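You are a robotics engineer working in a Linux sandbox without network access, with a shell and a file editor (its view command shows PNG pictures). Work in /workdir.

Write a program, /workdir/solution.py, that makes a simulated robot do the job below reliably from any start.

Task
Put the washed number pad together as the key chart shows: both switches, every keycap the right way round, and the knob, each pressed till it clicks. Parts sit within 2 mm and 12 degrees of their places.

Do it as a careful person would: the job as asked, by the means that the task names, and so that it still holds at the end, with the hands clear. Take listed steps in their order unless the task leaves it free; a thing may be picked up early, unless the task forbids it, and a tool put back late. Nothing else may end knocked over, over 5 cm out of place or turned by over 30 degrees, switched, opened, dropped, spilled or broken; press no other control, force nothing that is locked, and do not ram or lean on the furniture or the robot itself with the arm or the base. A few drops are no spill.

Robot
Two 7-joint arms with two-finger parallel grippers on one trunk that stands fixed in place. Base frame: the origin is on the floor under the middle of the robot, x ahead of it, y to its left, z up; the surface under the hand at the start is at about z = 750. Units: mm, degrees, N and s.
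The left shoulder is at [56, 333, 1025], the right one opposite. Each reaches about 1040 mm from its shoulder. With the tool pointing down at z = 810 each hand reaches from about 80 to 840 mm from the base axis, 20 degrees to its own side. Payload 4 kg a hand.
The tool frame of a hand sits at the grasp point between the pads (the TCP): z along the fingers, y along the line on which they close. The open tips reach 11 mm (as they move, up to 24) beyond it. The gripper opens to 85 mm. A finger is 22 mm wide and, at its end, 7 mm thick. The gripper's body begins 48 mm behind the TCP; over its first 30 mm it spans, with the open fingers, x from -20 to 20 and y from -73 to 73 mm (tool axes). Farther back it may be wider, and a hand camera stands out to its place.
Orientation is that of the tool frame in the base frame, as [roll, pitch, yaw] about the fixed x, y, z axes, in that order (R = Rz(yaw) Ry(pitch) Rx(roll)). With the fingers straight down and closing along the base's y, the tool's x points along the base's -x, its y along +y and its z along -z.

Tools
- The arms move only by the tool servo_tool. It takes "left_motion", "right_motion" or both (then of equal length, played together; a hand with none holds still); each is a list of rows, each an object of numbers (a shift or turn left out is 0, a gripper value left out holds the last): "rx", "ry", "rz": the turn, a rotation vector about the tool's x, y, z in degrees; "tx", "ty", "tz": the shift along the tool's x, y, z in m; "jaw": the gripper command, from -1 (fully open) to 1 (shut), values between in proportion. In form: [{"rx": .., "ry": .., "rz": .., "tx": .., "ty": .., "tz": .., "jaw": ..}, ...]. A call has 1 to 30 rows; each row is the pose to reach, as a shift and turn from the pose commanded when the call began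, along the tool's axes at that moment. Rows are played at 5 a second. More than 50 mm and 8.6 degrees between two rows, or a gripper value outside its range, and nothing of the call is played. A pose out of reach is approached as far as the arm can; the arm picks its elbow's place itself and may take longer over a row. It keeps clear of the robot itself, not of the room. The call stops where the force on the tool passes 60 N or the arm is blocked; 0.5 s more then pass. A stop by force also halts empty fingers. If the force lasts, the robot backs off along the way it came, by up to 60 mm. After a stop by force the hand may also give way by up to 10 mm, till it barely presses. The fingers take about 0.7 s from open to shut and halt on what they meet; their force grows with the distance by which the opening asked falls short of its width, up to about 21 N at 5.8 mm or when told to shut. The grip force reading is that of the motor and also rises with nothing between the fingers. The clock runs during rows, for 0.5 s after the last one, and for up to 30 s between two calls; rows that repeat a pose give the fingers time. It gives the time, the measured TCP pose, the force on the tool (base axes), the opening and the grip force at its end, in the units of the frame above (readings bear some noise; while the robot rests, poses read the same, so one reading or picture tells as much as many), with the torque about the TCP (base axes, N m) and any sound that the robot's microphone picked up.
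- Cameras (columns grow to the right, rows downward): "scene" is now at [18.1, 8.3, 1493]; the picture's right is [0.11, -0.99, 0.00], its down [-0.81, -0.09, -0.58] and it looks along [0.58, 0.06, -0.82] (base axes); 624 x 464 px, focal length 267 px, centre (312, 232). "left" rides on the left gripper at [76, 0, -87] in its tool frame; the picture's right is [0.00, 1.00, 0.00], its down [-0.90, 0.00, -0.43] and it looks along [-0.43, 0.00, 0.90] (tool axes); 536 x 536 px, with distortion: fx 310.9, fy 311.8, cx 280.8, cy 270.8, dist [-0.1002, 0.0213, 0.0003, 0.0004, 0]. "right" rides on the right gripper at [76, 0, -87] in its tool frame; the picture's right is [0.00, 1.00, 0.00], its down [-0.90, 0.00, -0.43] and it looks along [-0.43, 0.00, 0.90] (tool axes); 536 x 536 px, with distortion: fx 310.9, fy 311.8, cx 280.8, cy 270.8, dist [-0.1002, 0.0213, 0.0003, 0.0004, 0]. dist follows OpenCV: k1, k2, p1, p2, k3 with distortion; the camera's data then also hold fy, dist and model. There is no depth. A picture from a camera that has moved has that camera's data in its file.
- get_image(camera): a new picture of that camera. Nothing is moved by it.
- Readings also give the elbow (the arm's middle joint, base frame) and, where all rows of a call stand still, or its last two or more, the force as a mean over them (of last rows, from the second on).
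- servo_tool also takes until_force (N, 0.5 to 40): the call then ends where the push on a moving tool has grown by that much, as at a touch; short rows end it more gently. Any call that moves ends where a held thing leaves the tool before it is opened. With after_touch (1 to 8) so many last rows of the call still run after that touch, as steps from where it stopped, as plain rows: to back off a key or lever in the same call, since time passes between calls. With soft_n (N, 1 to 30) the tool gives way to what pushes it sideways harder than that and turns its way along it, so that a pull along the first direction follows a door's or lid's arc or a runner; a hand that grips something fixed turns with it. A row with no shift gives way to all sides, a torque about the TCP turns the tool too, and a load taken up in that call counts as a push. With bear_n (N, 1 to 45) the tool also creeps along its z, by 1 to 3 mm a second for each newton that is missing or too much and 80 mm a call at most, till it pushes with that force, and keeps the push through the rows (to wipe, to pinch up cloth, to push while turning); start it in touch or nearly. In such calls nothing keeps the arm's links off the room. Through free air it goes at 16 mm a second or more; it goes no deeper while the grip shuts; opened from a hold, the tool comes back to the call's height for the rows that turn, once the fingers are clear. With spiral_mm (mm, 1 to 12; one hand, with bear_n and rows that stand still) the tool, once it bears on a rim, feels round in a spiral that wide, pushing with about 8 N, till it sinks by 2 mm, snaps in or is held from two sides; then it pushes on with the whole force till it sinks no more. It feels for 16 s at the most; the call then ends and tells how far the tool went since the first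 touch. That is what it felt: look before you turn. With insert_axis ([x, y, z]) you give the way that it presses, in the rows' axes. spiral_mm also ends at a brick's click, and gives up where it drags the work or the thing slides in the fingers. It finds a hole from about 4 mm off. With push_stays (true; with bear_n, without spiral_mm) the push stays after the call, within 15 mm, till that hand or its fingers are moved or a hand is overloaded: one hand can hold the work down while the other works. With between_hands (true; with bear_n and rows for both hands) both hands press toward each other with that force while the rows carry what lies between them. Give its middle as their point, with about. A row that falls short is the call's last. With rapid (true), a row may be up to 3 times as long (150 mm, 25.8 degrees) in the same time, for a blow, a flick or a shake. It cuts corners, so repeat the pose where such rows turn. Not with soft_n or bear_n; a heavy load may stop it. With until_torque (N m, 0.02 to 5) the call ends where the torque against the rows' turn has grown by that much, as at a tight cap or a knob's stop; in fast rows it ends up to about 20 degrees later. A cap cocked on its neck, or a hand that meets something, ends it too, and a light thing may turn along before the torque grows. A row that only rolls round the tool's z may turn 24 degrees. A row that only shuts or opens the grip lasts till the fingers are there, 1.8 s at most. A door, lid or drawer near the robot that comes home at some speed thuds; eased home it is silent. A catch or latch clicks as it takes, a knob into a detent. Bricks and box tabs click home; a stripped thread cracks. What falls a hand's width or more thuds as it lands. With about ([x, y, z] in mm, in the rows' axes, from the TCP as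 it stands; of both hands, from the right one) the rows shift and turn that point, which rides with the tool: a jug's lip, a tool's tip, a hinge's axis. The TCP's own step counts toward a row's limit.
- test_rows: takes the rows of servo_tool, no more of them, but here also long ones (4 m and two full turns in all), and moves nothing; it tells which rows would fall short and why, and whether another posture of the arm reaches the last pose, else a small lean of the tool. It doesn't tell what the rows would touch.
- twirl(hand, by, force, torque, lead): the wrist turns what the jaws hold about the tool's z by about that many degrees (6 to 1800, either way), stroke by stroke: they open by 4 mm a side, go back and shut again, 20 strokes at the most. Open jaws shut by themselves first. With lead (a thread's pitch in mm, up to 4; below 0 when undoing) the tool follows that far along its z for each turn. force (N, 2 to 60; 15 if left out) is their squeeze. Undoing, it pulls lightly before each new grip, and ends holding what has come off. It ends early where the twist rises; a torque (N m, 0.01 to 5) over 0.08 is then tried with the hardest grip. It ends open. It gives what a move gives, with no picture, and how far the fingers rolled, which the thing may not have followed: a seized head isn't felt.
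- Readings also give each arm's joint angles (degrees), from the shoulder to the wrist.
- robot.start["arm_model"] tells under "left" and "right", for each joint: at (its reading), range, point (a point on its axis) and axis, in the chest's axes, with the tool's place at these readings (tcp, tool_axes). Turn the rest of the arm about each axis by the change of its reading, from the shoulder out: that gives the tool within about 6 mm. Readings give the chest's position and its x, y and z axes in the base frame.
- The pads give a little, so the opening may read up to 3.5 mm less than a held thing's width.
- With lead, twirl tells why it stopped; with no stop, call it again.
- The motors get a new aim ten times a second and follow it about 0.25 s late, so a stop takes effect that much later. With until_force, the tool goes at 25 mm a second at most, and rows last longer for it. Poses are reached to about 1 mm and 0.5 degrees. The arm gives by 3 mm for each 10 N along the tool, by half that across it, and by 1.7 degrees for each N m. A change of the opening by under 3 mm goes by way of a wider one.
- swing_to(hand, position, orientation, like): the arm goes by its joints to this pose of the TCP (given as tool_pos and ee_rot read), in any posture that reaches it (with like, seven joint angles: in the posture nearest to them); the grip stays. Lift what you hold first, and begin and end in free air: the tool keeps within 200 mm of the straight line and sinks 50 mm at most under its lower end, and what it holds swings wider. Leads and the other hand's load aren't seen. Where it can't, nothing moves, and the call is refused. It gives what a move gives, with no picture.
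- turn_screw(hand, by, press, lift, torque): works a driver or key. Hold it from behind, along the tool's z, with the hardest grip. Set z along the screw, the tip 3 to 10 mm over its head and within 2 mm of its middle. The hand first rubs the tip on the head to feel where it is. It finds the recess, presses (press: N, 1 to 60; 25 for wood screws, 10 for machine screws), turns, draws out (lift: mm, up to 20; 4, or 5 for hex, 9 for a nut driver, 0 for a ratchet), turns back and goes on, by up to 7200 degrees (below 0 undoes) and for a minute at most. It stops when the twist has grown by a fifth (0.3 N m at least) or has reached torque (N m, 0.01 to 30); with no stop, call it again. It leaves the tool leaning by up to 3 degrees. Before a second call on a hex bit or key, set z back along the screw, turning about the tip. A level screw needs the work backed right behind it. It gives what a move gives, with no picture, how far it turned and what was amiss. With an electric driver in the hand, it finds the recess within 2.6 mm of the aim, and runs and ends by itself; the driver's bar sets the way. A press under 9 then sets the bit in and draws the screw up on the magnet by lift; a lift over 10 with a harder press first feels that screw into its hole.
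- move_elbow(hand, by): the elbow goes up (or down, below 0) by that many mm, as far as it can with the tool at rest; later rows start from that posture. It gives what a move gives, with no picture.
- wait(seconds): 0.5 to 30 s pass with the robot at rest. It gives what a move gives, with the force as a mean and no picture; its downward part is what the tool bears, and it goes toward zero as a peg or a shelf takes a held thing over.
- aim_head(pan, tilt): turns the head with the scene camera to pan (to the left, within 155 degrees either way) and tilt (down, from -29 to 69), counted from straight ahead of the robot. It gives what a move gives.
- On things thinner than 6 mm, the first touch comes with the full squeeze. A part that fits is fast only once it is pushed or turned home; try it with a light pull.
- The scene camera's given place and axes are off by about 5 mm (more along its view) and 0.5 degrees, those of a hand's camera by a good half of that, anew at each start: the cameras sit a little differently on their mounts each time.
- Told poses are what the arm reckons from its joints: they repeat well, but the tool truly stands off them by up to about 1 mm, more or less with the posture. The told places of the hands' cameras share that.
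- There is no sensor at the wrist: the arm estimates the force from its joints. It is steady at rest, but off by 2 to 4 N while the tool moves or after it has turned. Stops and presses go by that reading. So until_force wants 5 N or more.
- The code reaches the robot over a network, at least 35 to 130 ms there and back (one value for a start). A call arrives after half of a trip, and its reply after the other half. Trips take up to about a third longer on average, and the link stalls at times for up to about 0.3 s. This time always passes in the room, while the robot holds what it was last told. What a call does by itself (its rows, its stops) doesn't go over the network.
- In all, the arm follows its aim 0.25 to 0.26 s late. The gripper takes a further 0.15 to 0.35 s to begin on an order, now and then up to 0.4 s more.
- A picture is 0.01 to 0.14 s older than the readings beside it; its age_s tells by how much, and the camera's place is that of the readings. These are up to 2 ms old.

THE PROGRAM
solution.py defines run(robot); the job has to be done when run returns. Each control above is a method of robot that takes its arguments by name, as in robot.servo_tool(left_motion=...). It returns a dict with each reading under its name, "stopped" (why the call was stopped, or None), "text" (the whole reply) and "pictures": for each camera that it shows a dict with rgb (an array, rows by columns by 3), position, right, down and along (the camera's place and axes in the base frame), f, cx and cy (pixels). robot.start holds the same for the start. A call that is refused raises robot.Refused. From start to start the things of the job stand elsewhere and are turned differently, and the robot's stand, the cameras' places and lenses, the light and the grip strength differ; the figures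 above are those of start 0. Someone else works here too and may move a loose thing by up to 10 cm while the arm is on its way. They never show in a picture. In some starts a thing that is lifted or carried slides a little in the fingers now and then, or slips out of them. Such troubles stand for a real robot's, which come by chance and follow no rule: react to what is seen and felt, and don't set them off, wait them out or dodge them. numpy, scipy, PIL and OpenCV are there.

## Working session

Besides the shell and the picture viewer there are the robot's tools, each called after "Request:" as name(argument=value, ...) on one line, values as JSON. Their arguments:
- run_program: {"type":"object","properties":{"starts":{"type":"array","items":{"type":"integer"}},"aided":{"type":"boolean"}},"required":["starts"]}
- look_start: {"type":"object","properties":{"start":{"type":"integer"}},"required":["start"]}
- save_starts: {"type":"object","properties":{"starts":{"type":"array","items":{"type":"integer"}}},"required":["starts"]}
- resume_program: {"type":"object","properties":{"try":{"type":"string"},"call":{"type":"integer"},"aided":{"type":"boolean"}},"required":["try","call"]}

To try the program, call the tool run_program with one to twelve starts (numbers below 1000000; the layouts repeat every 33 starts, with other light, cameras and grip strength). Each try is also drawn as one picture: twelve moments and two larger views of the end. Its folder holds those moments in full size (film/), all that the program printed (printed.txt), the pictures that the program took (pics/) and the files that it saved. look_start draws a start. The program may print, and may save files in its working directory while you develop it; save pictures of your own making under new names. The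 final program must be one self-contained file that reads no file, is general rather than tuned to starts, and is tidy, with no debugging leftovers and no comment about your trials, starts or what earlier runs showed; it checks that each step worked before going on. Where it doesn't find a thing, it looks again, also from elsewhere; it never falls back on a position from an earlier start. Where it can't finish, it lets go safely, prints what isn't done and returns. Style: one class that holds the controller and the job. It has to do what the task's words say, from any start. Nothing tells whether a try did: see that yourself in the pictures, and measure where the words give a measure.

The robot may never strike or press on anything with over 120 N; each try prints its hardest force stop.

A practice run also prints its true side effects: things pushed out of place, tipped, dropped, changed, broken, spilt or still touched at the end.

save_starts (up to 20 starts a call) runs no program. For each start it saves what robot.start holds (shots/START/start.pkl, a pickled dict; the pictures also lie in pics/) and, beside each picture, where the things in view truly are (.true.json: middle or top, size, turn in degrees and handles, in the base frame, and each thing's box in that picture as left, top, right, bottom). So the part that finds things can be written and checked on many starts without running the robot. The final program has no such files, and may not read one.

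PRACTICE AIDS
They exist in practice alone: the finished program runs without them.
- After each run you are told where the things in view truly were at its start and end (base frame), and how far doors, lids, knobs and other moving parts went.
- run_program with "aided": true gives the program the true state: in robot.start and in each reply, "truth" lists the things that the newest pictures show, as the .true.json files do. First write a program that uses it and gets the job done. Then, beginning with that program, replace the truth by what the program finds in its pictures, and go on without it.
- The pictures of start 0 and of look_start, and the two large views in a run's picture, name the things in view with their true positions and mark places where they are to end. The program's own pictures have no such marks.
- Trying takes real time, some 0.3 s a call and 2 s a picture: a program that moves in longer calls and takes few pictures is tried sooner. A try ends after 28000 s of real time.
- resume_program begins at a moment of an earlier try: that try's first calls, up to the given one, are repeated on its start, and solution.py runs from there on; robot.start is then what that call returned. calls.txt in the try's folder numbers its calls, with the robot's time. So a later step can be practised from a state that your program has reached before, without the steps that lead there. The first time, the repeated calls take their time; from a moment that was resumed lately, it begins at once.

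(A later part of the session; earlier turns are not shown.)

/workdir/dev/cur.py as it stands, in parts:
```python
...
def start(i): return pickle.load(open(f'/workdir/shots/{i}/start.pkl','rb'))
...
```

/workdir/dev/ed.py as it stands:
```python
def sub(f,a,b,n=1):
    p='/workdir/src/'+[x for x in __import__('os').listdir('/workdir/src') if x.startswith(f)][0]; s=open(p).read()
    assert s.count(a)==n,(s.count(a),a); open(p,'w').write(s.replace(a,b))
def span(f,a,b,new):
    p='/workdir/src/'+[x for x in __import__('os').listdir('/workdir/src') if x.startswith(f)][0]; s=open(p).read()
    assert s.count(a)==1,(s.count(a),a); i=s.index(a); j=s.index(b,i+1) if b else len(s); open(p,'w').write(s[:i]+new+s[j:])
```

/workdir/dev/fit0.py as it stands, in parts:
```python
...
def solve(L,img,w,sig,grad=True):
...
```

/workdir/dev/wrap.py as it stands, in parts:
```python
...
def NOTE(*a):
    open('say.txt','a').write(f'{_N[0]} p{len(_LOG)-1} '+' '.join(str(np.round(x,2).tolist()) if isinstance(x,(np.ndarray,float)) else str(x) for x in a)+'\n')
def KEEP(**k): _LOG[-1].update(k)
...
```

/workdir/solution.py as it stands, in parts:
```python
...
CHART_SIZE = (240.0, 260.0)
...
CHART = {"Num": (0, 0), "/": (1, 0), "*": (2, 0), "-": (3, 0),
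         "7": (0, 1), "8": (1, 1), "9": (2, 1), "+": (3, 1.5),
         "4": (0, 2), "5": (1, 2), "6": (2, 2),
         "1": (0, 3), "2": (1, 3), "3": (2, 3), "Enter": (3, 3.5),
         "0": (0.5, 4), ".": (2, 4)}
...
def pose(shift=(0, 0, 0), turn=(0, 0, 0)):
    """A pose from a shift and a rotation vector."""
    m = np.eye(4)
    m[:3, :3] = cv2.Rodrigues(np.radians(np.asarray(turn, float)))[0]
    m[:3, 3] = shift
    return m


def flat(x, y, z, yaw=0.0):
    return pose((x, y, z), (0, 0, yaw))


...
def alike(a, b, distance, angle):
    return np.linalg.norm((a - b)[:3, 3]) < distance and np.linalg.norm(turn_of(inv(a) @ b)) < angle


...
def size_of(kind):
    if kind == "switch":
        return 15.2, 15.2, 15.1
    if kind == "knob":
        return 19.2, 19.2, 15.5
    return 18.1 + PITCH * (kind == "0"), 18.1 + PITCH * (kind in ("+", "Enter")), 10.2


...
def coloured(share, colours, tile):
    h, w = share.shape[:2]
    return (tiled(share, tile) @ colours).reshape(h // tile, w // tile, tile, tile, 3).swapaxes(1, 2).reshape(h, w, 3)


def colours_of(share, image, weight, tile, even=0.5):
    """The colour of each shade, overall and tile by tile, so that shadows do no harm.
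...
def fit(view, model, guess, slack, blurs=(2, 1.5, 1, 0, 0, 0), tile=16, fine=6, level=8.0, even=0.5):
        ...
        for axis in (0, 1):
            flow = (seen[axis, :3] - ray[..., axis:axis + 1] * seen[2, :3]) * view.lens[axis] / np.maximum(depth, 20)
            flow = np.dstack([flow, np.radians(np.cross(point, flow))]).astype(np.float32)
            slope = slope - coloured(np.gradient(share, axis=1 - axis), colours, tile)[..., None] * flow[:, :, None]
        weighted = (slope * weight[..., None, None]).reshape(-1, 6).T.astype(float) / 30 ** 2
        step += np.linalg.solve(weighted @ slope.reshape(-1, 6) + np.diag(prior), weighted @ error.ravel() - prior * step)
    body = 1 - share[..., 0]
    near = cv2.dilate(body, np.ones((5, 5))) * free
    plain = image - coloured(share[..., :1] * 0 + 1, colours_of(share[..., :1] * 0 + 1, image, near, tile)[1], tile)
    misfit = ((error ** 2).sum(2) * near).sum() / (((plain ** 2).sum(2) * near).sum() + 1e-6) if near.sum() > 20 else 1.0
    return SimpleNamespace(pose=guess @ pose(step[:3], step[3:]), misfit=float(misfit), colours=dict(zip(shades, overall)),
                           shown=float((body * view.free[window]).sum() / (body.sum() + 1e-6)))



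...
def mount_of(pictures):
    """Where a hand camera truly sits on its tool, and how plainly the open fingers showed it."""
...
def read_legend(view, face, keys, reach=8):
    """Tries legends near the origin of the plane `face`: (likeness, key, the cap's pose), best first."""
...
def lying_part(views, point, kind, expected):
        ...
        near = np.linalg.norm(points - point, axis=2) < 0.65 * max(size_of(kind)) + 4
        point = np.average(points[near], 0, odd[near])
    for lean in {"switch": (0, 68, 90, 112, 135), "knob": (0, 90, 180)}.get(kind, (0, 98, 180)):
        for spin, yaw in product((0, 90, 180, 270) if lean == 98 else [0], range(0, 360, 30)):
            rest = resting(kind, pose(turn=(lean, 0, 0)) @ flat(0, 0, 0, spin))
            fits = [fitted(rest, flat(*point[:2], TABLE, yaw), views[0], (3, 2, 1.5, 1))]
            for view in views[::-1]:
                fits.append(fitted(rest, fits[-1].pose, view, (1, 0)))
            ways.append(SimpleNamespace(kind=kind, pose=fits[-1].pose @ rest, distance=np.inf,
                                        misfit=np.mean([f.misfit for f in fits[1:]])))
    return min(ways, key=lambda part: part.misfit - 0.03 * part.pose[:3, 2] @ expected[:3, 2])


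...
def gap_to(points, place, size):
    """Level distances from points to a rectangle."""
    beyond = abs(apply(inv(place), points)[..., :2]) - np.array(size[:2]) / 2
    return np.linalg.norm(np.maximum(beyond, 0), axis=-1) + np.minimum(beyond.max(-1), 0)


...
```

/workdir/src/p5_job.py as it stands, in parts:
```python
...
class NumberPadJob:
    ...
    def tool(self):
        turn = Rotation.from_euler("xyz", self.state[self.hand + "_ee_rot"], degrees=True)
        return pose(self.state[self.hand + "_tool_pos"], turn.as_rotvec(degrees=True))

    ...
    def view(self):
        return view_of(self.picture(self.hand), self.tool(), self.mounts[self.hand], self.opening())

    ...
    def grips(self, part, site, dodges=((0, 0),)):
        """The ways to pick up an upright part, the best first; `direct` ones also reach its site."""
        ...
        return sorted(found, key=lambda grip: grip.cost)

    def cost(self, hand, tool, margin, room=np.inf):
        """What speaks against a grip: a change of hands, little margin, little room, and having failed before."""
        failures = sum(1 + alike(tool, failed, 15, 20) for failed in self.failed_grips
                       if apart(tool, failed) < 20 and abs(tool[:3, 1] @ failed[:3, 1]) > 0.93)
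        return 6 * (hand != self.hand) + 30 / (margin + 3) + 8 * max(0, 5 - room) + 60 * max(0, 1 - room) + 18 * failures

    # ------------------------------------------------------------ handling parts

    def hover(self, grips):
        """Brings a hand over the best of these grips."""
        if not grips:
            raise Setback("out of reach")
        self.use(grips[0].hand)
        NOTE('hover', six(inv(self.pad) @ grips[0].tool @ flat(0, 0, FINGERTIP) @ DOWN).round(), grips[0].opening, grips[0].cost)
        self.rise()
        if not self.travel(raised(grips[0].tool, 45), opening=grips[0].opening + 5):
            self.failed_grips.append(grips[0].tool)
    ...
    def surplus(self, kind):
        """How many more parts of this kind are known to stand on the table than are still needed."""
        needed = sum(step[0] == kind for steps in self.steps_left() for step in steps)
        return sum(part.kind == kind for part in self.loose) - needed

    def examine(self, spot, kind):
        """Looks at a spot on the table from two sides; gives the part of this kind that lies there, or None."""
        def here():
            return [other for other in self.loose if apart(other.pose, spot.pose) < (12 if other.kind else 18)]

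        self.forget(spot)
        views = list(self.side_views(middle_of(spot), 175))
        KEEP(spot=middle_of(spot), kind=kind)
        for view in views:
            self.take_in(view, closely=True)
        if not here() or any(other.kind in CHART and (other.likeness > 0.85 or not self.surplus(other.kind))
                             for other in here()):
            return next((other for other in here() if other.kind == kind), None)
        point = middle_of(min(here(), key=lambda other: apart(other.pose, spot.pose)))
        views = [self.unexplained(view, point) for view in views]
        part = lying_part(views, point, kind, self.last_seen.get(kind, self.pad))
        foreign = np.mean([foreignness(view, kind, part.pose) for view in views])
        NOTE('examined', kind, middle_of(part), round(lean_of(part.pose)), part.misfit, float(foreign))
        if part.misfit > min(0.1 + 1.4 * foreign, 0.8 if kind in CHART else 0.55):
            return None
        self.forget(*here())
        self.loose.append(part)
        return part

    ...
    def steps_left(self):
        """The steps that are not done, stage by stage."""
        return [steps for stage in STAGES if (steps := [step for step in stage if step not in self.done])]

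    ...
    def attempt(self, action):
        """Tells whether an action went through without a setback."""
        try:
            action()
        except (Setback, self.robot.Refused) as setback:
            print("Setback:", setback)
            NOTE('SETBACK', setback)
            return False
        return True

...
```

```bash
cd /workdir && cat > final.sh <<'E'
#!/bin/bash
cd /workdir; cat src/p[0-9]*.py | grep -vE '^\s*(NOTE|KEEP)\(' > solution.py
python3 -m pyflakes solution.py; python3 -c "import solution"; grep -nE "NOTE|KEEP|six\(|open\(" solution.py; awk 'length>120{print FILENAME": "FNR": "length": "$0}' solution.py; wc -l solution.py
E
chmod +x final.sh; ./final.sh; grep -n -B3 -A2 "^# ------" solution.py | head -70; tail -8 solution.py
```

```text
solution.py: 361: 122:         step += np.linalg.solve(weighted @ slope.reshape(-1, 6) + np.diag(prior), weighted @ error.ravel() - prior * step)
solution.py: 365: 121:     misfit = ((error ** 2).sum(2) * near).sum() / (((plain ** 2).sum(2) * near).sum() + 1e-6) if near.sum() > 20 else 1.0
solution.py: 366: 123:     return SimpleNamespace(pose=guess @ pose(step[:3], step[3:]), misfit=float(misfit), colours=dict(zip(shades, overall)),
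solution.py: 1015: 125:             self.mounts[hand], plainness = mount_of([picture for picture, _ in shots] + [self.robot.start["pictures"][hand]])
solution.py: 1037: 123:         """Brings the list of loose parts up to date with a picture; `closely` also finds parts that touch other things."""
solution.py: 1060: 123:         if np.hypot(*sight[:2]) > 1.12 * sight[2] or gap_to(point, self.chart @ flat(0, 150, 0), (CHART_SIZE[0], 300)) < 8:
solution.py: 1087: 124:         boxes += [(self.site(site, height), (width, width)) for site in SITES for height, width in ((6.6, 15), (10.1, 4.2))]
solution.py: 1148: 123:                     found.append(SimpleNamespace(hand=hand, tool=tool, held=held, opening=opening, widths=(5, opening - 1),
solution.py: 1157: 121:         return 6 * (hand != self.hand) + 30 / (margin + 3) + 8 * max(0, 5 - room) + 60 * max(0, 1 - room) + 18 * failures
solution.py: 1186: 122:                     if grip.hand == self.hand and alike(self.tool(), grip.tool, 70, 25) and grip.cost < planned.cost + 15:
solution.py: 1310: 122:         # A part that is level with its neighbours is pressed with the fingertips' edge, so that it takes the whole force.
solution.py: 1436: 125:         """Looks for a part round a place, and rolls it toward its underside if it has toppled; tells whether it is there."""
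solution.py: 1465: 123:         """Of these points on the pad, the one that looks least as it should after these further steps, and how much so."""
solution.py: 1484: 124:                 seen = read_legend(views[0], flat(*point[:2], self.pad[2, 3] + height + size_of(kind)[2]), [kind], 16)[0][2]
solution.py: 1532: 128:             return min([grip.cost for grip in self.grips(part, step[1])] + [500]) + 20 * part.misfit - 30 * (step in self.tries)
solution.py: 1582: 124:             left = [site if kind == site else f"{kind} under {site}" for steps in self.steps_left() for kind, site in steps]
1590 solution.py
54-}
55-
56-
57:# ---------------------------------------------------------------- poses
58-
59-def pose(shift=(0, 0, 0), turn=(0, 0, 0)):
--
116-    return flat(x, y, z, yaw) @ DOWN @ pose(turn=(0, -tilt, 0))
117-
118-
119:# ---------------------------------------------------------------- shapes
120-# A solid is a list of faces, (corners, shade), in the order of painting. Faces of one shade
121-# have one colour, which is taken from the picture. A model is a list of solids.
--
239-    return np.sqrt(57.15 ** 2 - (opening / 2 - 5.8) ** 2) - 32.75
240-
241-
242:# ---------------------------------------------------------------- fitting models to pictures
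243-
244-def lens_of(picture):
--
368-
369-
370-
371:# ---------------------------------------------------------------- finding things in pictures
372-
373-NOMINAL_MOUNT = pose((76.5, 0, -87), (0, -25.5, 0)) @ flat(0, 0, 0, 90)
--
683-    return out
684-
685-
686:# ---------------------------------------------------------------- what an arm can do
687-
688-HANDS = {"left": 1, "right": -1}
--
762-    return min(gap_to(fingers[fingers[..., 2] < top[2, 3] + 0.5], top, size).min(initial=np.inf) for top, size in boxes)
763-
764-
765:# ---------------------------------------------------------------- the job
766-
767-# Each step puts a kind of part on a site; the stages follow the chart's order.
            print(f"Stopped: {reason}. Not mounted:", ", ".join(left) or "nothing")
        finally:
            self.attempt(self.let_go)
            self.attempt(self.park)


def run(robot):
    NumberPadJob(robot).run()
python3.13: No module named pyflakes
```

```bash
cd /workdir/dev && python3 - <<'E'
from ed import *
sub('p2','''        step += np.linalg.solve(weighted @ slope.reshape(-1, 6) + np.diag(prior), weighted @ error.ravel() - prior * step)
''','''        normal = weighted @ slope.reshape(-1, 6) + np.diag(prior)
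        step += np.linalg.solve(normal, weighted @ error.ravel() - prior * step)
''')
span('p2','''    plain = image - coloured(''',None,'''    blank = np.ones_like(share[..., :1])
    edges = image - coloured(blank, colours_of(blank, image, near, tile)[1], tile)
    left, whole = (((values ** 2).sum(2) * near).sum() for values in (error, edges))
    return SimpleNamespace(pose=guess @ pose(step[:3], step[3:]), colours=dict(zip(shades, overall)),
                           misfit=float(left / (whole + 1e-6)) if near.sum() > 20 else 1.0,
                           shown=float((body * view.free[window]).sum() / (body.sum() + 1e-6)))
''')
sub('p5','''            self.mounts[hand], plainness = mount_of([picture for picture, _ in shots] + [self.robot.start["pictures"][hand]])
''','''            pictures = [picture for picture, _ in shots] + [self.robot.start["pictures"][hand]]
            self.mounts[hand], plainness = mount_of(pictures)
''')
sub('p5','"""Brings the list of loose parts up to date with a picture; `closely` also finds parts that touch other things."""','"""Updates the loose parts from a picture; `closely` also finds those that touch other things."""')
sub('p5','''        if np.hypot(*sight[:2]) > 1.12 * sight[2] or gap_to(point, self.chart @ flat(0, 150, 0), (CHART_SIZE[0], 300)) < 8:
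''','''        at_chart = gap_to(point, self.chart @ flat(0, 150, 0), (CHART_SIZE[0], 300)) < 8
        if at_chart or np.hypot(*sight[:2]) > 1.12 * sight[2]:
''')
sub('p5','''        boxes += [(self.site(site, height), (width, width)) for site in SITES for height, width in ((6.6, 15), (10.1, 4.2))]
''','''        boxes += [(self.site(site, height), (width, width))
                  for site in SITES for height, width in ((6.6, 15), (10.1, 4.2))]
''')
sub('p5','''                    found.append(SimpleNamespace(hand=hand, tool=tool, held=held, opening=opening, widths=(5, opening - 1),
                                                 cost=cost + 3 * height + 15 * (side % 90 > 0)))
''','''                    cost += 3 * height + 15 * (side % 90 > 0)
                    found.append(SimpleNamespace(hand=hand, tool=tool, held=held, opening=opening,
                                                 widths=(5, opening - 1), cost=cost))
''')
sub('p5','''        return 6 * (hand != self.hand) + 30 / (margin + 3) + 8 * max(0, 5 - room) + 60 * max(0, 1 - room) + 18 * failures
''','''        tightness = 8 * max(0, 5 - room) + 60 * max(0, 1 - room)
        return 6 * (hand != self.hand) + 30 / (margin + 3) + tightness + 18 * failures
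''')
sub('p5','''                    if grip.hand == self.hand and alike(self.tool(), grip.tool, 70, 25) and grip.cost < planned.cost + 15:
''','''                    at_hand = grip.hand == self.hand and alike(self.tool(), grip.tool, 70, 25)
                    if at_hand and grip.cost < planned.cost + 15:
''')
sub('p5',"# A part that is level with its neighbours is pressed with the fingertips' edge, so that it takes the whole force.","# A cap that is level with its neighbours is pressed with the fingertips' edge, which keeps off them.")
sub('p5','"""Looks for a part round a place, and rolls it toward its underside if it has toppled; tells whether it is there."""','"""Looks for a part round a place, and rolls it back if it has toppled; tells whether it is there."""')
sub('p5','"""Of these points on the pad, the one that looks least as it should after these further steps, and how much so."""','"""The point on the pad that looks least as it should after these further steps, and how much so."""')
sub('p5','''                seen = read_legend(views[0], flat(*point[:2], self.pad[2, 3] + height + size_of(kind)[2]), [kind], 16)[0][2]
''','''                face = flat(*point[:2], self.pad[2, 3] + height + size_of(kind)[2])
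                seen = read_legend(views[0], face, [kind], 16)[0][2]
''')
sub('p5','''            return min([grip.cost for grip in self.grips(part, step[1])] + [500]) + 20 * part.misfit - 30 * (step in self.tries)
''','''            cost = min([grip.cost for grip in self.grips(part, step[1])] + [500])
            return cost + 20 * part.misfit - 30 * (step in self.tries)
''')
sub('p5','''            left = [site if kind == site else f"{kind} under {site}" for steps in self.steps_left() for kind, site in steps]
''','''            left = [site if kind == site else f"{kind} under {site}" for kind, site in sum(self.steps_left(), [])]
''')
sub('p5','''        if not here() or any(other.kind in CHART and (other.likeness > 0.85 or not self.surplus(other.kind))
                             for other in here()):
''','''        read = any(other.kind in CHART and (other.likeness > 0.85 or not self.surplus(other.kind)) for other in here())
        if read or not here() or not views:
''')
sub('p3','distance=np.inf,\n','distance=np.inf, likeness=0.0,\n')
sub('p5','''        except (Setback, self.robot.Refused) as setback:''','''        except (Setback, self.robot.Refused, np.linalg.LinAlgError, cv2.error) as setback:''')
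sub('p5','''    # ------------------------------------------------------------ handling parts
    def hover''','''    # ------------------------------------------------------------ handling parts

    def hover''') if '''handling parts
    def hover''' in open('/workdir/src/p5_job.py').read() else None
E
cd .. && sed -i 's/python3 -m pyflakes solution.py; //' final.sh && ./final.sh && python3 - <<'E'
import ast,re,collections,builtins,symtable
s=open('/workdir/solution.py').read(); t=ast.parse(s)
words=collections.Counter(re.findall(r'[A-Za-z_]\w*',s))
names={n.name for n in ast.walk(t) if isinstance(n,(ast.FunctionDef,ast.ClassDef))}|{n.id for n in ast.walk(t) if isinstance(n,ast.Name) and isinstance(n.ctx,ast.Store)}|{a.asname or a.name for n in ast.walk(t) if isinstance(n,(ast.Import,ast.ImportFrom)) for a in n.names}
print('once',[n for n in names if words[n]<2])
for f in ast.walk(t):
    if isinstance(f,ast.FunctionDef):
        st={n.id for n in ast.walk(f) if isinstance(n,ast.Name) and isinstance(n.ctx,ast.Store)}|{a.arg for a in f.args.args}; ld={n.id for n in ast.walk(f) if isinstance(n,ast.Name) and isinstance(n.ctx,ast.Load)}
        if st-ld-{'_'}: print(f.name,st-ld-{'_'})
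import solution
def walk(tb):
    for x in tb.get_symbols():
        if x.is_global() and not hasattr(solution,x.get_name()) and not hasattr(builtins,x.get_name()): print('undefined',tb.get_name(),x.get_name())
    for c in tb.get_children(): walk(c)
walk(symtable.symtable(s,'s','exec'))
E
grep -n -A3 "handling parts" solution.py
```

```text
1600 solution.py
once ['__init__']
undefined top key
undefined top col
undefined top row
undefined top powers
undefined top kinds
undefined top kind
1166:    # ------------------------------------------------------------ handling parts
1167-
1168-    def hover(self, grips):
1169-        """Brings a hand over the best of these grips."""
```

Request:
run_program(starts=[133,236,339,442,545,648,749,849,951,1035])

```text
start 133: the program ran to its end; ended at 817 s after 612 calls; force stops 0; side effects: none; picture: runs/030_start133/film.png
truly, at the start (base frame, mm): number pad middle [670.0, -50.0, 763.0], turned -90.0 degrees; loose key switch middle [730.0, -122.0, 758.0], turned -82.0 degrees; loose key switch middle [632.0, -166.0, 758.0], turned -78.0 degrees; lock keycap middle [754.0, 95.0, 755.0], turned -53.0 degrees; divide keycap middle [758.0, 239.0, 755.0], turned 92.0 degrees; times keycap middle [527.0, -158.0, 755.0], turned -169.0 degrees; minus keycap middle [639.0, 30.0, 755.0], turned -73.0 degrees; seven keycap middle [529.0, 54.0, 755.0], turned 176.0 degrees; eight keycap middle [590.0, 163.0, 755.0], turned -46.0 degrees; nine keycap middle [694.0, -146.0, 755.0], turned 154.0 degrees; plus keycap middle [508.0, -324.0, 755.0], turned 7.0 degrees; four keycap middle [565.0, 109.0, 755.0], turned -112.0 degrees; five keycap middle [787.0, -60.0, 755.0], turned -61.0 degrees; six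 keycap middle [684.0, 55.0, 755.0], turned -47.0 degrees; one keycap middle [590.0, -131.0, 755.0], turned 123.0 degrees; two keycap middle [518.0, -23.0, 755.0], turned -77.0 degrees
truly, at the end (base frame, mm): number pad middle [669.0, -49.0, 763.0], turned -90.0 degrees; loose key switch middle [694.0, -20.0, 769.0], turned 89.0 degrees; lock keycap middle [694.0, -20.0, 778.0], turned -89.0 degrees; divide keycap middle [695.0, -39.0, 778.0], turned -90.0 degrees; minus keycap middle [695.0, -77.0, 778.0], turned -90.0 degrees; seven keycap middle [675.0, -20.0, 778.0], turned -90.0 degrees; plus keycap middle [666.0, -77.0, 778.0], turned -89.0 degrees; four keycap middle [656.0, -20.0, 778.0], turned -90.0 degrees; five keycap middle [656.0, -39.0, 778.0], turned -91.0 degrees; six keycap middle [657.0, -58.0, 778.0], turned -87.0 degrees; one keycap middle [637.0, -21.0, 778.0], turned -86.0 degrees; two keycap middle [637.0, -40.0, 778.0], turned -90.0 degrees; three keycap middle [638.0, -59.0, 778.0], turned -89.0 degrees; enter keycap middle [628.0, -78.0, 778.0], turned -89.0 degrees; zero keycap middle [618.0, -30.0, 778.0], turned -90.0 degrees; point keycap middle [619.0, -59.0, 778.0], turned -89.0 degrees
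Setback: lost on the way
Setback: not gripped
Setback: not gripped
Setback: lost on the way
Setback: lost on the way
All parts have clicked home.

start 236: the program ran to its end; ended at 916 s after 630 calls; force stops 0; side effects: none; picture: runs/030_start236/film.png
truly, at the start (base frame, mm): number pad middle [648.0, -142.0, 763.0], turned -85.0 degrees; loose key switch middle [628.0, -246.0, 758.0], turned -104.0 degrees; loose key switch middle [588.0, -261.0, 758.0], turned -63.0 degrees; lock keycap middle [641.0, 22.0, 755.0], turned -30.0 degrees; divide keycap middle [609.0, 116.0, 755.0], turned -164.0 degrees; times keycap middle [478.0, -263.0, 755.0], turned -107.0 degrees; minus keycap middle [673.0, -35.0, 755.0], turned -97.0 degrees; seven keycap middle [487.0, -55.0, 755.0], turned -122.0 degrees; eight keycap middle [540.0, 90.0, 755.0], turned -109.0 degrees; nine keycap middle [587.0, -224.0, 755.0], turned -174.0 degrees; plus keycap middle [536.0, -443.0, 755.0], turned 17.0 degrees; four keycap middle [555.0, -17.0, 755.0], turned -91.0 degrees; five keycap middle [671.0, -265.0, 755.0], turned -17.0 degrees; six keycap middle [480.0, -173.0, 755.0], turned -93.0 degrees; one keycap middle [475.0, -306.0, 755.0], turned -99.0 degrees; two keycap middle [516.0, -101.0, 755.0], turned -75.0 degrees
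truly, at the end (base frame, mm): number pad middle [648.0, -142.0, 763.0], turned -85.0 degrees; lock keycap middle [671.0, -111.0, 778.0], turned -84.0 degrees; divide keycap middle [673.0, -130.0, 778.0], turned -85.0 degrees; times keycap middle [674.0, -149.0, 778.0], turned -86.0 degrees; minus keycap middle [676.0, -168.0, 778.0], turned -85.0 degrees; seven keycap middle [652.0, -113.0, 778.0], turned -86.0 degrees; eight keycap middle [654.0, -132.0, 778.0], turned -85.0 degrees; nine keycap middle [655.0, -151.0, 778.0], turned -85.0 degrees; plus keycap middle [647.0, -171.0, 778.0], turned -85.0 degrees; four keycap middle [633.0, -114.0, 778.0], turned -85.0 degrees; five keycap middle [635.0, -133.0, 778.0], turned -87.0 degrees; six keycap middle [636.0, -152.0, 778.0], turned -85.0 degrees; one keycap middle [614.0, -116.0, 778.0], turned -87.0 degrees; two keycap middle [616.0, -135.0, 778.0], turned -86.0 degrees; three keycap middle [617.0, -154.0, 778.0], turned -85.0 degrees; enter keycap middle [609.0, -174.0, 778.0], turned -86.0 degrees
Setback: not where it was seen
All parts have clicked home.

start 339: the program ran to its end; ended at 668 s after 528 calls; force stops 0; side effects: none; picture: runs/030_start339/film.png
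truly, at the start (base frame, mm): number pad middle [725.0, -47.0, 763.0], turned -83.0 degrees; loose key switch middle [800.0, -141.0, 758.0], turned -62.0 degrees; loose key switch middle [607.0, -191.0, 758.0], turned -98.0 degrees; lock keycap middle [609.0, 36.0, 755.0], turned 18.0 degrees; divide keycap middle [654.0, 144.0, 755.0], turned -131.0 degrees; times keycap middle [600.0, -153.0, 755.0], turned 173.0 degrees; minus keycap middle [843.0, -52.0, 755.0], turned -70.0 degrees; seven keycap middle [620.0, -13.0, 755.0], turned 126.0 degrees; eight keycap middle [642.0, 196.0, 755.0], turned 161.0 degrees; nine keycap middle [651.0, -151.0, 755.0], turned -171.0 degrees; plus keycap middle [584.0, -237.0, 755.0], turned -149.0 degrees; four keycap middle [563.0, 76.0, 755.0], turned -98.0 degrees; five keycap middle [744.0, -142.0, 755.0], turned -75.0 degrees; six keycap middle [813.0, 55.0, 755.0], turned -102.0 degrees; one keycap middle [702.0, -160.0, 755.0], turned -172.0 degrees; two keycap middle [751.0, 72.0, 755.0], turned 4.0 degrees
truly, at the end (base frame, mm): number pad middle [723.0, -45.0, 763.0], turned -82.0 degrees; lock keycap middle [745.0, -14.0, 778.0], turned -78.0 degrees; divide keycap middle [747.0, -33.0, 778.0], turned -80.0 degrees; times keycap middle [750.0, -51.0, 778.0], turned -80.0 degrees; minus keycap middle [752.0, -70.0, 778.0], turned -81.0 degrees; seven keycap middle [726.0, -16.0, 778.0], turned -83.0 degrees; eight keycap middle [728.0, -35.0, 778.0], turned -82.0 degrees; nine keycap middle [731.0, -54.0, 778.0], turned -77.0 degrees; plus keycap middle [724.0, -74.0, 778.0], turned -82.0 degrees; four keycap middle [707.0, -19.0, 778.0], turned -83.0 degrees; five keycap middle [709.0, -38.0, 778.0],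 turned -86.0 degrees; six keycap middle [712.0, -57.0, 778.0], turned -82.0 degrees; one keycap middle [688.0, -21.0, 778.0], turned -83.0 degrees; two keycap middle [691.0, -40.0, 778.0], turned -84.0 degrees; three keycap middle [693.0, -59.0, 778.0], turned -83.0 degrees; enter keycap middle [686.0, -79.0, 778.0], turned -82.0 degrees
Setback: not gripped
Setback: not where it was seen
Setback: not where it was seen
Setback: not where it was seen
All parts have clicked home.

start 442: the program ran to its end; ended at 593 s after 493 calls; force stops 0; side effects: none; picture: runs/030_start442/film.png
truly, at the start (base frame, mm): number pad middle [581.0, -47.0, 763.0], turned -80.0 degrees; loose key switch middle [716.0, -88.0, 758.0], turned -129.0 degrees; loose key switch middle [483.0, -190.0, 758.0], turned 164.0 degrees; lock keycap middle [764.0, 86.0, 755.0], turned 175.0 degrees; divide keycap middle [485.0, 128.0, 755.0], turned 177.0 degrees; times keycap middle [502.0, -148.0, 755.0], turned -176.0 degrees; minus keycap middle [703.0, 33.0, 755.0], turned 139.0 degrees; seven keycap middle [469.0, -5.0, 755.0], turned -77.0 degrees; eight keycap middle [467.0, 38.0, 755.0], turned 10.0 degrees; nine keycap middle [591.0, -130.0, 755.0], turned 173.0 degrees; plus keycap middle [479.0, -247.0, 755.0], turned -92.0 degrees; four keycap middle [595.0, 68.0, 755.0], turned 11.0 degrees; five keycap middle [656.0, -131.0, 755.0], turned 83.0 degrees; six keycap middle [687.0, 87.0, 755.0], turned -11.0 degrees; one keycap middle [520.0, -195.0, 755.0], turned 105.0 degrees; two keycap middle [634.0, 78.0, 755.0], turned -178.0 degrees
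truly, at the end (base frame, mm): number pad middle [581.0, -47.0, 763.0], turned -80.0 degrees; lock keycap middle [601.0, -15.0, 778.0], turned -79.0 degrees; divide keycap middle [604.0, -33.0, 778.0], turned -80.0 degrees; times keycap middle [608.0, -52.0, 778.0], turned -80.0 degrees; minus keycap middle [611.0, -71.0, 778.0], turned -80.0 degrees; seven keycap middle [582.0, -18.0, 778.0], turned -80.0 degrees; eight keycap middle [586.0, -37.0, 778.0], turned -80.0 degrees; nine keycap middle [589.0, -55.0, 778.0], turned -81.0 degrees; plus keycap middle [583.0, -76.0, 778.0], turned -79.0 degrees; four keycap middle [564.0, -21.0, 778.0], turned -79.0 degrees; five keycap middle [567.0, -40.0, 778.0], turned -80.0 degrees; six keycap middle [570.0, -59.0, 778.0], turned -80.0 degrees; one keycap middle [545.0, -24.0, 778.0], turned -80.0 degrees; two keycap middle [548.0, -43.0, 778.0], turned -80.0 degrees; three keycap middle [551.0, -62.0, 778.0], turned -80.0 degrees; enter keycap middle [545.0, -82.0, 778.0], turned -80.0 degrees
All parts have clicked home.

start 545: the program ran to its end; ended at 618 s after 539 calls; force stops 0; side effects: none; picture: runs/030_start545/film.png
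truly, at the start (base frame, mm): number pad middle [697.0, -95.0, 763.0], turned -87.0 degrees; loose key switch middle [657.0, -170.0, 758.0], turned -78.0 degrees; loose key switch middle [515.0, -226.0, 758.0], turned -79.0 degrees; lock keycap middle [587.0, -79.0, 755.0], turned 35.0 degrees; divide keycap middle [713.0, 27.0, 755.0], turned 124.0 degrees; times keycap middle [534.0, -180.0, 755.0], turned -60.0 degrees; minus keycap middle [642.0, -15.0, 755.0], turned -120.0 degrees; seven keycap middle [522.0, -118.0, 755.0], turned -84.0 degrees; eight keycap middle [555.0, 85.0, 755.0], turned -10.0 degrees; nine keycap middle [644.0, -240.0, 755.0], turned -169.0 degrees; plus keycap middle [555.0, -317.0, 755.0], turned -79.0 degrees; four keycap middle [519.0, 43.0, 755.0], turned -79.0 degrees; five keycap middle [722.0, -182.0, 755.0], turned 137.0 degrees; one keycap middle [712.0, -241.0, 755.0], turned -166.0 degrees; two keycap middle [560.0, 24.0, 755.0], turned -51.0 degrees; three keycap middle [639.0, 221.0, 755.0], turned -82.0 degrees
truly, at the end (base frame, mm): number pad middle [697.0, -95.0, 763.0], turned -87.0 degrees; loose key switch middle [721.0, -65.0, 769.0], turned -87.0 degrees; lock keycap middle [721.0, -65.0, 778.0], turned -88.0 degrees; times keycap middle [723.0, -104.0, 778.0], turned -87.0 degrees; minus keycap middle [724.0, -123.0, 778.0], turned -87.0 degrees; seven keycap middle [702.0, -66.0, 778.0], turned -87.0 degrees; nine keycap middle [704.0, -104.0, 778.0], turned -87.0 degrees; plus keycap middle [695.0, -124.0, 778.0], turned -87.0 degrees; five keycap middle [684.0, -86.0, 778.0], turned -87.0 degrees; six keycap middle [685.0, -105.0, 778.0], turned -89.0 degrees; three keycap middle [666.0, -106.0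, 778.0], turned -86.0 degrees; enter keycap middle [657.0, -126.0, 778.0], turned -87.0 degrees; zero keycap middle [645.0, -78.0, 778.0], turned -88.0 degrees; point keycap middle [647.0, -107.0, 778.0], turned -87.0 degrees; key chart middle [678.0, -411.0, 865.0], turned -92.0 degrees
All parts have clicked home.

start 648: the program ran to its end; ended at 528 s after 465 calls; force stops 0; side effects: none; picture: runs/030_start648/film.png
truly, at the start (base frame, mm): number pad middle [645.0, -165.0, 763.0], turned -89.0 degrees; loose key switch middle [536.0, -181.0, 758.0], turned -61.0 degrees; loose key switch middle [625.0, -284.0, 758.0], turned 13.0 degrees; lock keycap middle [652.0, 10.0, 755.0], turned 170.0 degrees; divide keycap middle [581.0, 122.0, 755.0], turned -56.0 degrees; times keycap middle [490.0, -170.0, 755.0], turned 169.0 degrees; minus keycap middle [658.0, -42.0, 755.0], turned 24.0 degrees; seven keycap middle [469.0, -69.0, 755.0], turned -57.0 degrees; eight keycap middle [601.0, -61.0, 755.0], turned -170.0 degrees; nine keycap middle [508.0, -219.0, 755.0], turned -171.0 degrees; plus keycap middle [474.0, -352.0, 755.0], turned -98.0 degrees; four keycap middle [568.0, 43.0, 755.0], turned -120.0 degrees; five keycap middle [584.0, -281.0, 755.0], turned -75.0 degrees; six keycap middle [547.0, -117.0, 755.0], turned -112.0 degrees; one keycap middle [541.0, -339.0, 755.0], turned -169.0 degrees; two keycap middle [547.0, -4.0, 755.0], turned -76.0 degrees
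truly, at the end (base frame, mm): number pad middle [644.0, -165.0, 763.0], turned -89.0 degrees; loose key switch middle [669.0, -136.0, 769.0], turned -89.0 degrees; loose key switch middle [604.0, -195.0, 769.0], turned -89.0 degrees; lock keycap middle [669.0, -136.0, 778.0], turned -88.0 degrees; divide keycap middle [669.0, -155.0, 778.0], turned -88.0 degrees; times keycap middle [670.0, -174.0, 778.0], turned -88.0 degrees; minus keycap middle [670.0, -193.0, 778.0], turned -89.0 degrees; seven keycap middle [650.0, -137.0, 778.0], turned -88.0 degrees; eight keycap middle [650.0, -156.0, 778.0], turned -88.0 degrees; nine keycap middle [651.0, -175.0, 778.0], turned -89.0 degrees; plus keycap middle [642.0, -194.0, 778.0], turned -88.0 degrees; four keycap middle [631.0, -137.0, 778.0], turned -88.0 degrees; five keycap middle [631.0, -156.0, 778.0], turned -89.0 degrees; six keycap middle [632.0, -175.0, 778.0], turned -88.0 degrees; one keycap middle [612.0, -137.0, 778.0], turned -86.0 degrees; two keycap middle [612.0, -157.0, 778.0], turned -90.0 degrees
All parts have clicked home.

start 749: the program ran to its end; ended at 830 s after 647 calls; force stops 0; side effects: none; picture: runs/030_start749/film.png
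truly, at the start (base frame, mm): number pad middle [737.0, -58.0, 763.0], turned -95.0 degrees; loose key switch middle [698.0, -139.0, 758.0], turned -84.0 degrees; loose key switch middle [581.0, -175.0, 758.0], turned -102.0 degrees; lock keycap middle [737.0, 120.0, 755.0], turned 47.0 degrees; divide keycap middle [658.0, 125.0, 755.0], turned -97.0 degrees; times keycap middle [693.0, -191.0, 755.0], turned 151.0 degrees; minus keycap middle [809.0, 66.0, 755.0], turned 141.0 degrees; seven keycap middle [561.0, 55.0, 755.0], turned -88.0 degrees; eight keycap middle [592.0, 108.0, 755.0], turned -5.0 degrees; nine keycap middle [589.0, -92.0, 755.0], turned 146.0 degrees; plus keycap middle [597.0, -254.0, 755.0], turned -93.0 degrees; four keycap middle [636.0, 79.0, 755.0], turned -81.0 degrees; five keycap middle [779.0, -161.0, 755.0], turned 131.0 degrees; six keycap middle [688.0, 44.0, 755.0], turned -85.0 degrees; one keycap middle [616.0, -155.0, 755.0], turned -172.0 degrees; two keycap middle [623.0, -47.0, 755.0], turned -105.0 degrees
truly, at the end (base frame, mm): number pad middle [737.0, -58.0, 763.0], turned -95.0 degrees; lock keycap middle [765.0, -32.0, 778.0], turned -95.0 degrees; divide keycap middle [763.0, -51.0, 778.0], turned -96.0 degrees; times keycap middle [762.0, -70.0, 778.0], turned -94.0 degrees; minus keycap middle [760.0, -89.0, 778.0], turned -95.0 degrees; seven keycap middle [746.0, -30.0, 778.0], turned -96.0 degrees; eight keycap middle [744.0, -49.0, 778.0], turned -95.0 degrees; nine keycap middle [743.0, -68.0, 778.0], turned -95.0 degrees; plus keycap middle [732.0, -86.0, 778.0], turned -94.0 degrees; four keycap middle [727.0, -29.0, 778.0], turned -95.0 degrees; five keycap middle [725.0, -48.0, 778.0], turned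 -97.0 degrees; six keycap middle [724.0, -67.0, 778.0], turned -97.0 degrees; one keycap middle [708.0, -27.0, 778.0], turned -94.0 degrees; two keycap middle [706.0, -46.0, 778.0], turned -95.0 degrees; three keycap middle [705.0, -65.0, 778.0], turned -94.0 degrees; enter keycap middle [694.0, -83.0, 778.0], turned -95.0 degrees
Setback: lost on the way
Setback: lost on the way
Setback: lost on the way
All parts have clicked home.

start 849: the program ran to its end; ended at 603 s after 499 calls; force stops 0; side effects: none; picture: runs/030_start849/film.png
truly, at the start (base frame, mm): number pad middle [720.0, 0.0, 763.0], turned -84.0 degrees; loose key switch middle [769.0, -88.0, 758.0], turned -61.0 degrees; loose key switch middle [596.0, -139.0, 758.0], turned -127.0 degrees; lock keycap middle [740.0, 133.0, 755.0], turned 121.0 degrees; divide keycap middle [684.0, 227.0, 755.0], turned -89.0 degrees; times keycap middle [591.0, -56.0, 755.0], turned 146.0 degrees; seven keycap middle [564.0, 15.0, 755.0], turned 85.0 degrees; eight keycap middle [634.0, 238.0, 755.0], turned 44.0 degrees; nine keycap middle [596.0, -102.0, 755.0], turned -169.0 degrees; plus keycap middle [601.0, -202.0, 755.0], turned -92.0 degrees; four keycap middle [702.0, 93.0, 755.0], turned -104.0 degrees; five keycap middle [722.0, -84.0, 755.0], turned -148.0 degrees; six keycap middle [650.0, 133.0, 755.0], turned -28.0 degrees; one keycap middle [643.0, -136.0, 755.0], turned -172.0 degrees; two keycap middle [611.0, 126.0, 755.0], turned -97.0 degrees; three keycap middle [759.0, 271.0, 755.0], turned -23.0 degrees
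truly, at the end (base frame, mm): number pad middle [719.0, 0.0, 763.0], turned -84.0 degrees; lock keycap middle [741.0, 31.0, 778.0], turned -85.0 degrees; divide keycap middle [743.0, 12.0, 778.0], turned -84.0 degrees; times keycap middle [745.0, -7.0, 778.0], turned -84.0 degrees; minus keycap middle [747.0, -26.0, 778.0], turned -84.0 degrees; seven keycap middle [722.0, 29.0, 778.0], turned -83.0 degrees; eight keycap middle [724.0, 10.0, 778.0], turned -84.0 degrees; nine keycap middle [726.0, -9.0, 778.0], turned -82.0 degrees; plus keycap middle [719.0, -29.0, 778.0], turned -82.0 degrees; four keycap middle [703.0, 27.0, 778.0], turned -82.0 degrees; five keycap middle [705.0, 8.0, 778.0], turned -87.0 degrees; six keycap middle [707.0, -11.0, 778.0], turned -83.0 degrees; one keycap middle [684.0, 25.0, 778.0], turned -87.0 degrees; two keycap middle [686.0, 6.0, 778.0], turned -84.0 degrees; three keycap middle [688.0, -13.0, 778.0], turned -84.0 degrees; enter keycap middle [681.0, -33.0, 778.0], turned -83.0 degrees
All parts have clicked home.

start 951: the program ran to its end; ended at 566 s after 471 calls; force stops 0; side effects: none; picture: runs/030_start951/film.png
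truly, at the start (base frame, mm): number pad middle [570.0, -50.0, 763.0], turned -90.0 degrees; loose key switch middle [441.0, -93.0, 758.0], turned -98.0 degrees; loose key switch middle [411.0, -185.0, 758.0], turned -91.0 degrees; lock keycap middle [727.0, -6.0, 755.0], turned 122.0 degrees; divide keycap middle [594.0, 262.0, 755.0], turned 24.0 degrees; times keycap middle [453.0, -139.0, 755.0], turned -113.0 degrees; minus keycap middle [622.0, 65.0, 755.0], turned 44.0 degrees; seven keycap middle [453.0, 27.0, 755.0], turned -115.0 degrees; eight keycap middle [488.0, 165.0, 755.0], turned 20.0 degrees; nine keycap middle [519.0, -131.0, 755.0], turned 178.0 degrees; plus keycap middle [417.0, -247.0, 755.0], turned -138.0 degrees; four keycap middle [491.0, 104.0, 755.0], turned -15.0 degrees; five keycap middle [687.0, -48.0, 755.0], turned 126.0 degrees; six keycap middle [626.0, 118.0, 755.0], turned -22.0 degrees; one keycap middle [453.0, -181.0, 755.0], turned 92.0 degrees; two keycap middle [553.0, 71.0, 755.0], turned -71.0 degrees
truly, at the end (base frame, mm): number pad middle [570.0, -50.0, 763.0], turned -90.0 degrees; loose key switch middle [595.0, -21.0, 769.0], turned -90.0 degrees; lock keycap middle [595.0, -21.0, 778.0], turned -89.0 degrees; divide keycap middle [595.0, -41.0, 778.0], turned -90.0 degrees; times keycap middle [595.0, -60.0, 778.0], turned -91.0 degrees; minus keycap middle [595.0, -79.0, 778.0], turned -90.0 degrees; seven keycap middle [576.0, -21.0, 778.0], turned -89.0 degrees; eight keycap middle [576.0, -41.0, 778.0], turned -91.0 degrees; nine keycap middle [576.0, -60.0, 778.0], turned -90.0 degrees; plus keycap middle [567.0, -79.0, 778.0], turned -90.0 degrees; four keycap middle [557.0, -21.0, 778.0],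 turned -90.0 degrees; five keycap middle [557.0, -41.0, 778.0], turned -90.0 degrees; six keycap middle [557.0, -60.0, 778.0], turned -91.0 degrees; one keycap middle [538.0, -21.0, 778.0], turned -90.0 degrees; two keycap middle [538.0, -41.0, 778.0], turned -90.0 degrees; three keycap middle [538.0, -60.0, 778.0], turned -92.0 degrees
All parts have clicked home.

start 1035: the program ran to its end; ended at 581 s after 494 calls; force stops 0; side effects: none; picture: runs/030_start1035/film.png
truly, at the start (base frame, mm): number pad middle [623.0, -161.0, 763.0], turned -89.0 degrees; loose key switch middle [633.0, -283.0, 758.0], turned -109.0 degrees; loose key switch middle [473.0, -217.0, 758.0], turned -103.0 degrees; lock keycap middle [710.0, -19.0, 755.0], turned -111.0 degrees; divide keycap middle [643.0, 106.0, 755.0], turned -117.0 degrees; times keycap middle [473.0, -272.0, 755.0], turned -14.0 degrees; minus keycap middle [591.0, -57.0, 755.0], turned 11.0 degrees; seven keycap middle [480.0, -102.0, 755.0], turned 2.0 degrees; eight keycap middle [557.0, 62.0, 755.0], turned 33.0 degrees; nine keycap middle [586.0, -248.0, 755.0], turned -168.0 degrees; plus keycap middle [530.0, -355.0, 755.0], turned 167.0 degrees; four keycap middle [553.0, -7.0, 755.0], turned -121.0 degrees; five keycap middle [757.0, -161.0, 755.0], turned -88.0 degrees; six keycap middle [658.0, -74.0, 755.0], turned -3.0 degrees; one keycap middle [681.0, -243.0, 755.0], turned -163.0 degrees; two keycap middle [652.0, -30.0, 755.0], turned -149.0 degrees
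truly, at the end (base frame, mm): number pad middle [623.0, -161.0, 763.0], turned -89.0 degrees; loose key switch middle [583.0, -191.0, 769.0], turned -89.0 degrees; loose key switch middle [648.0, -132.0, 769.0], turned -89.0 degrees; lock keycap middle [648.0, -132.0, 778.0], turned -85.0 degrees; divide keycap middle [648.0, -151.0, 778.0], turned -89.0 degrees; times keycap middle [649.0, -170.0, 778.0], turned -87.0 degrees; minus keycap middle [649.0, -189.0, 778.0], turned -89.0 degrees; seven keycap middle [629.0, -133.0, 778.0], turned -88.0 degrees; eight keycap middle [629.0, -152.0, 778.0], turned -88.0 degrees; nine keycap middle [630.0, -171.0, 778.0], turned -89.0 degrees; plus keycap middle [621.0, -190.0, 778.0], turned -88.0 degrees; four keycap middle [610.0, -133.0, 778.0], turned -94.0 degrees; six keycap middle [611.0, -171.0, 778.0], turned -88.0 degrees; one keycap middle [591.0, -133.0, 778.0], turned -89.0 degrees; two keycap middle [591.0, -152.0, 778.0], turned -88.0 degrees; three keycap middle [592.0, -172.0, 778.0], turned -88.0 degrees
Setback: not gripped
Setback: not where it was seen
All parts have clicked home.
```

```bash
cd /workdir; cp solution.py dev/final_030.py; ls runs/030_start236 runs/030_start236/film; ls runs/030_start236/pics | tail -5; ls runs/030_start236/pics | wc -l; cat runs/030_start236/pics/$(ls runs/030_start236/pics | grep json | tail -1) | tr -d ' \n' | cut -c1-600; echo; tail -5 runs/030_start236/calls.txt | cut -c1-250
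```

```text
runs/030_start236:
calls.txt
film
film.png
pics
printed.txt
solution.py

runs/030_start236/film:
00_0s.png
01_33s.png
02_72s.png
03_106s.png
04_148s.png
05_215s.png
06_303s.png
07_423s.png
08_581s.png
09_680s.png
10_797s.png
11_916s.png
666_right.png
680_right.json
680_right.png
683_right.json
683_right.png
264
{"position":[604.8,-68.4,952.7],"right":[0.8664,0.4993,0.0028],"down":[0.4386,-0.7636,0.4738],"along":[0.2387,-0.4093,-0.8806],"f":310.9,"cx":280.8,"cy":270.8,"fy":311.8,"dist":[-0.1002,0.0213,0.0003,0.0004,0],"model":"radial","age_s":0.017}

626 906.5 s servo_tool
627 909.5 s servo_tool
628 909.5 s get_image
629 913.9 s servo_tool
630 915.5 s swing_to
```

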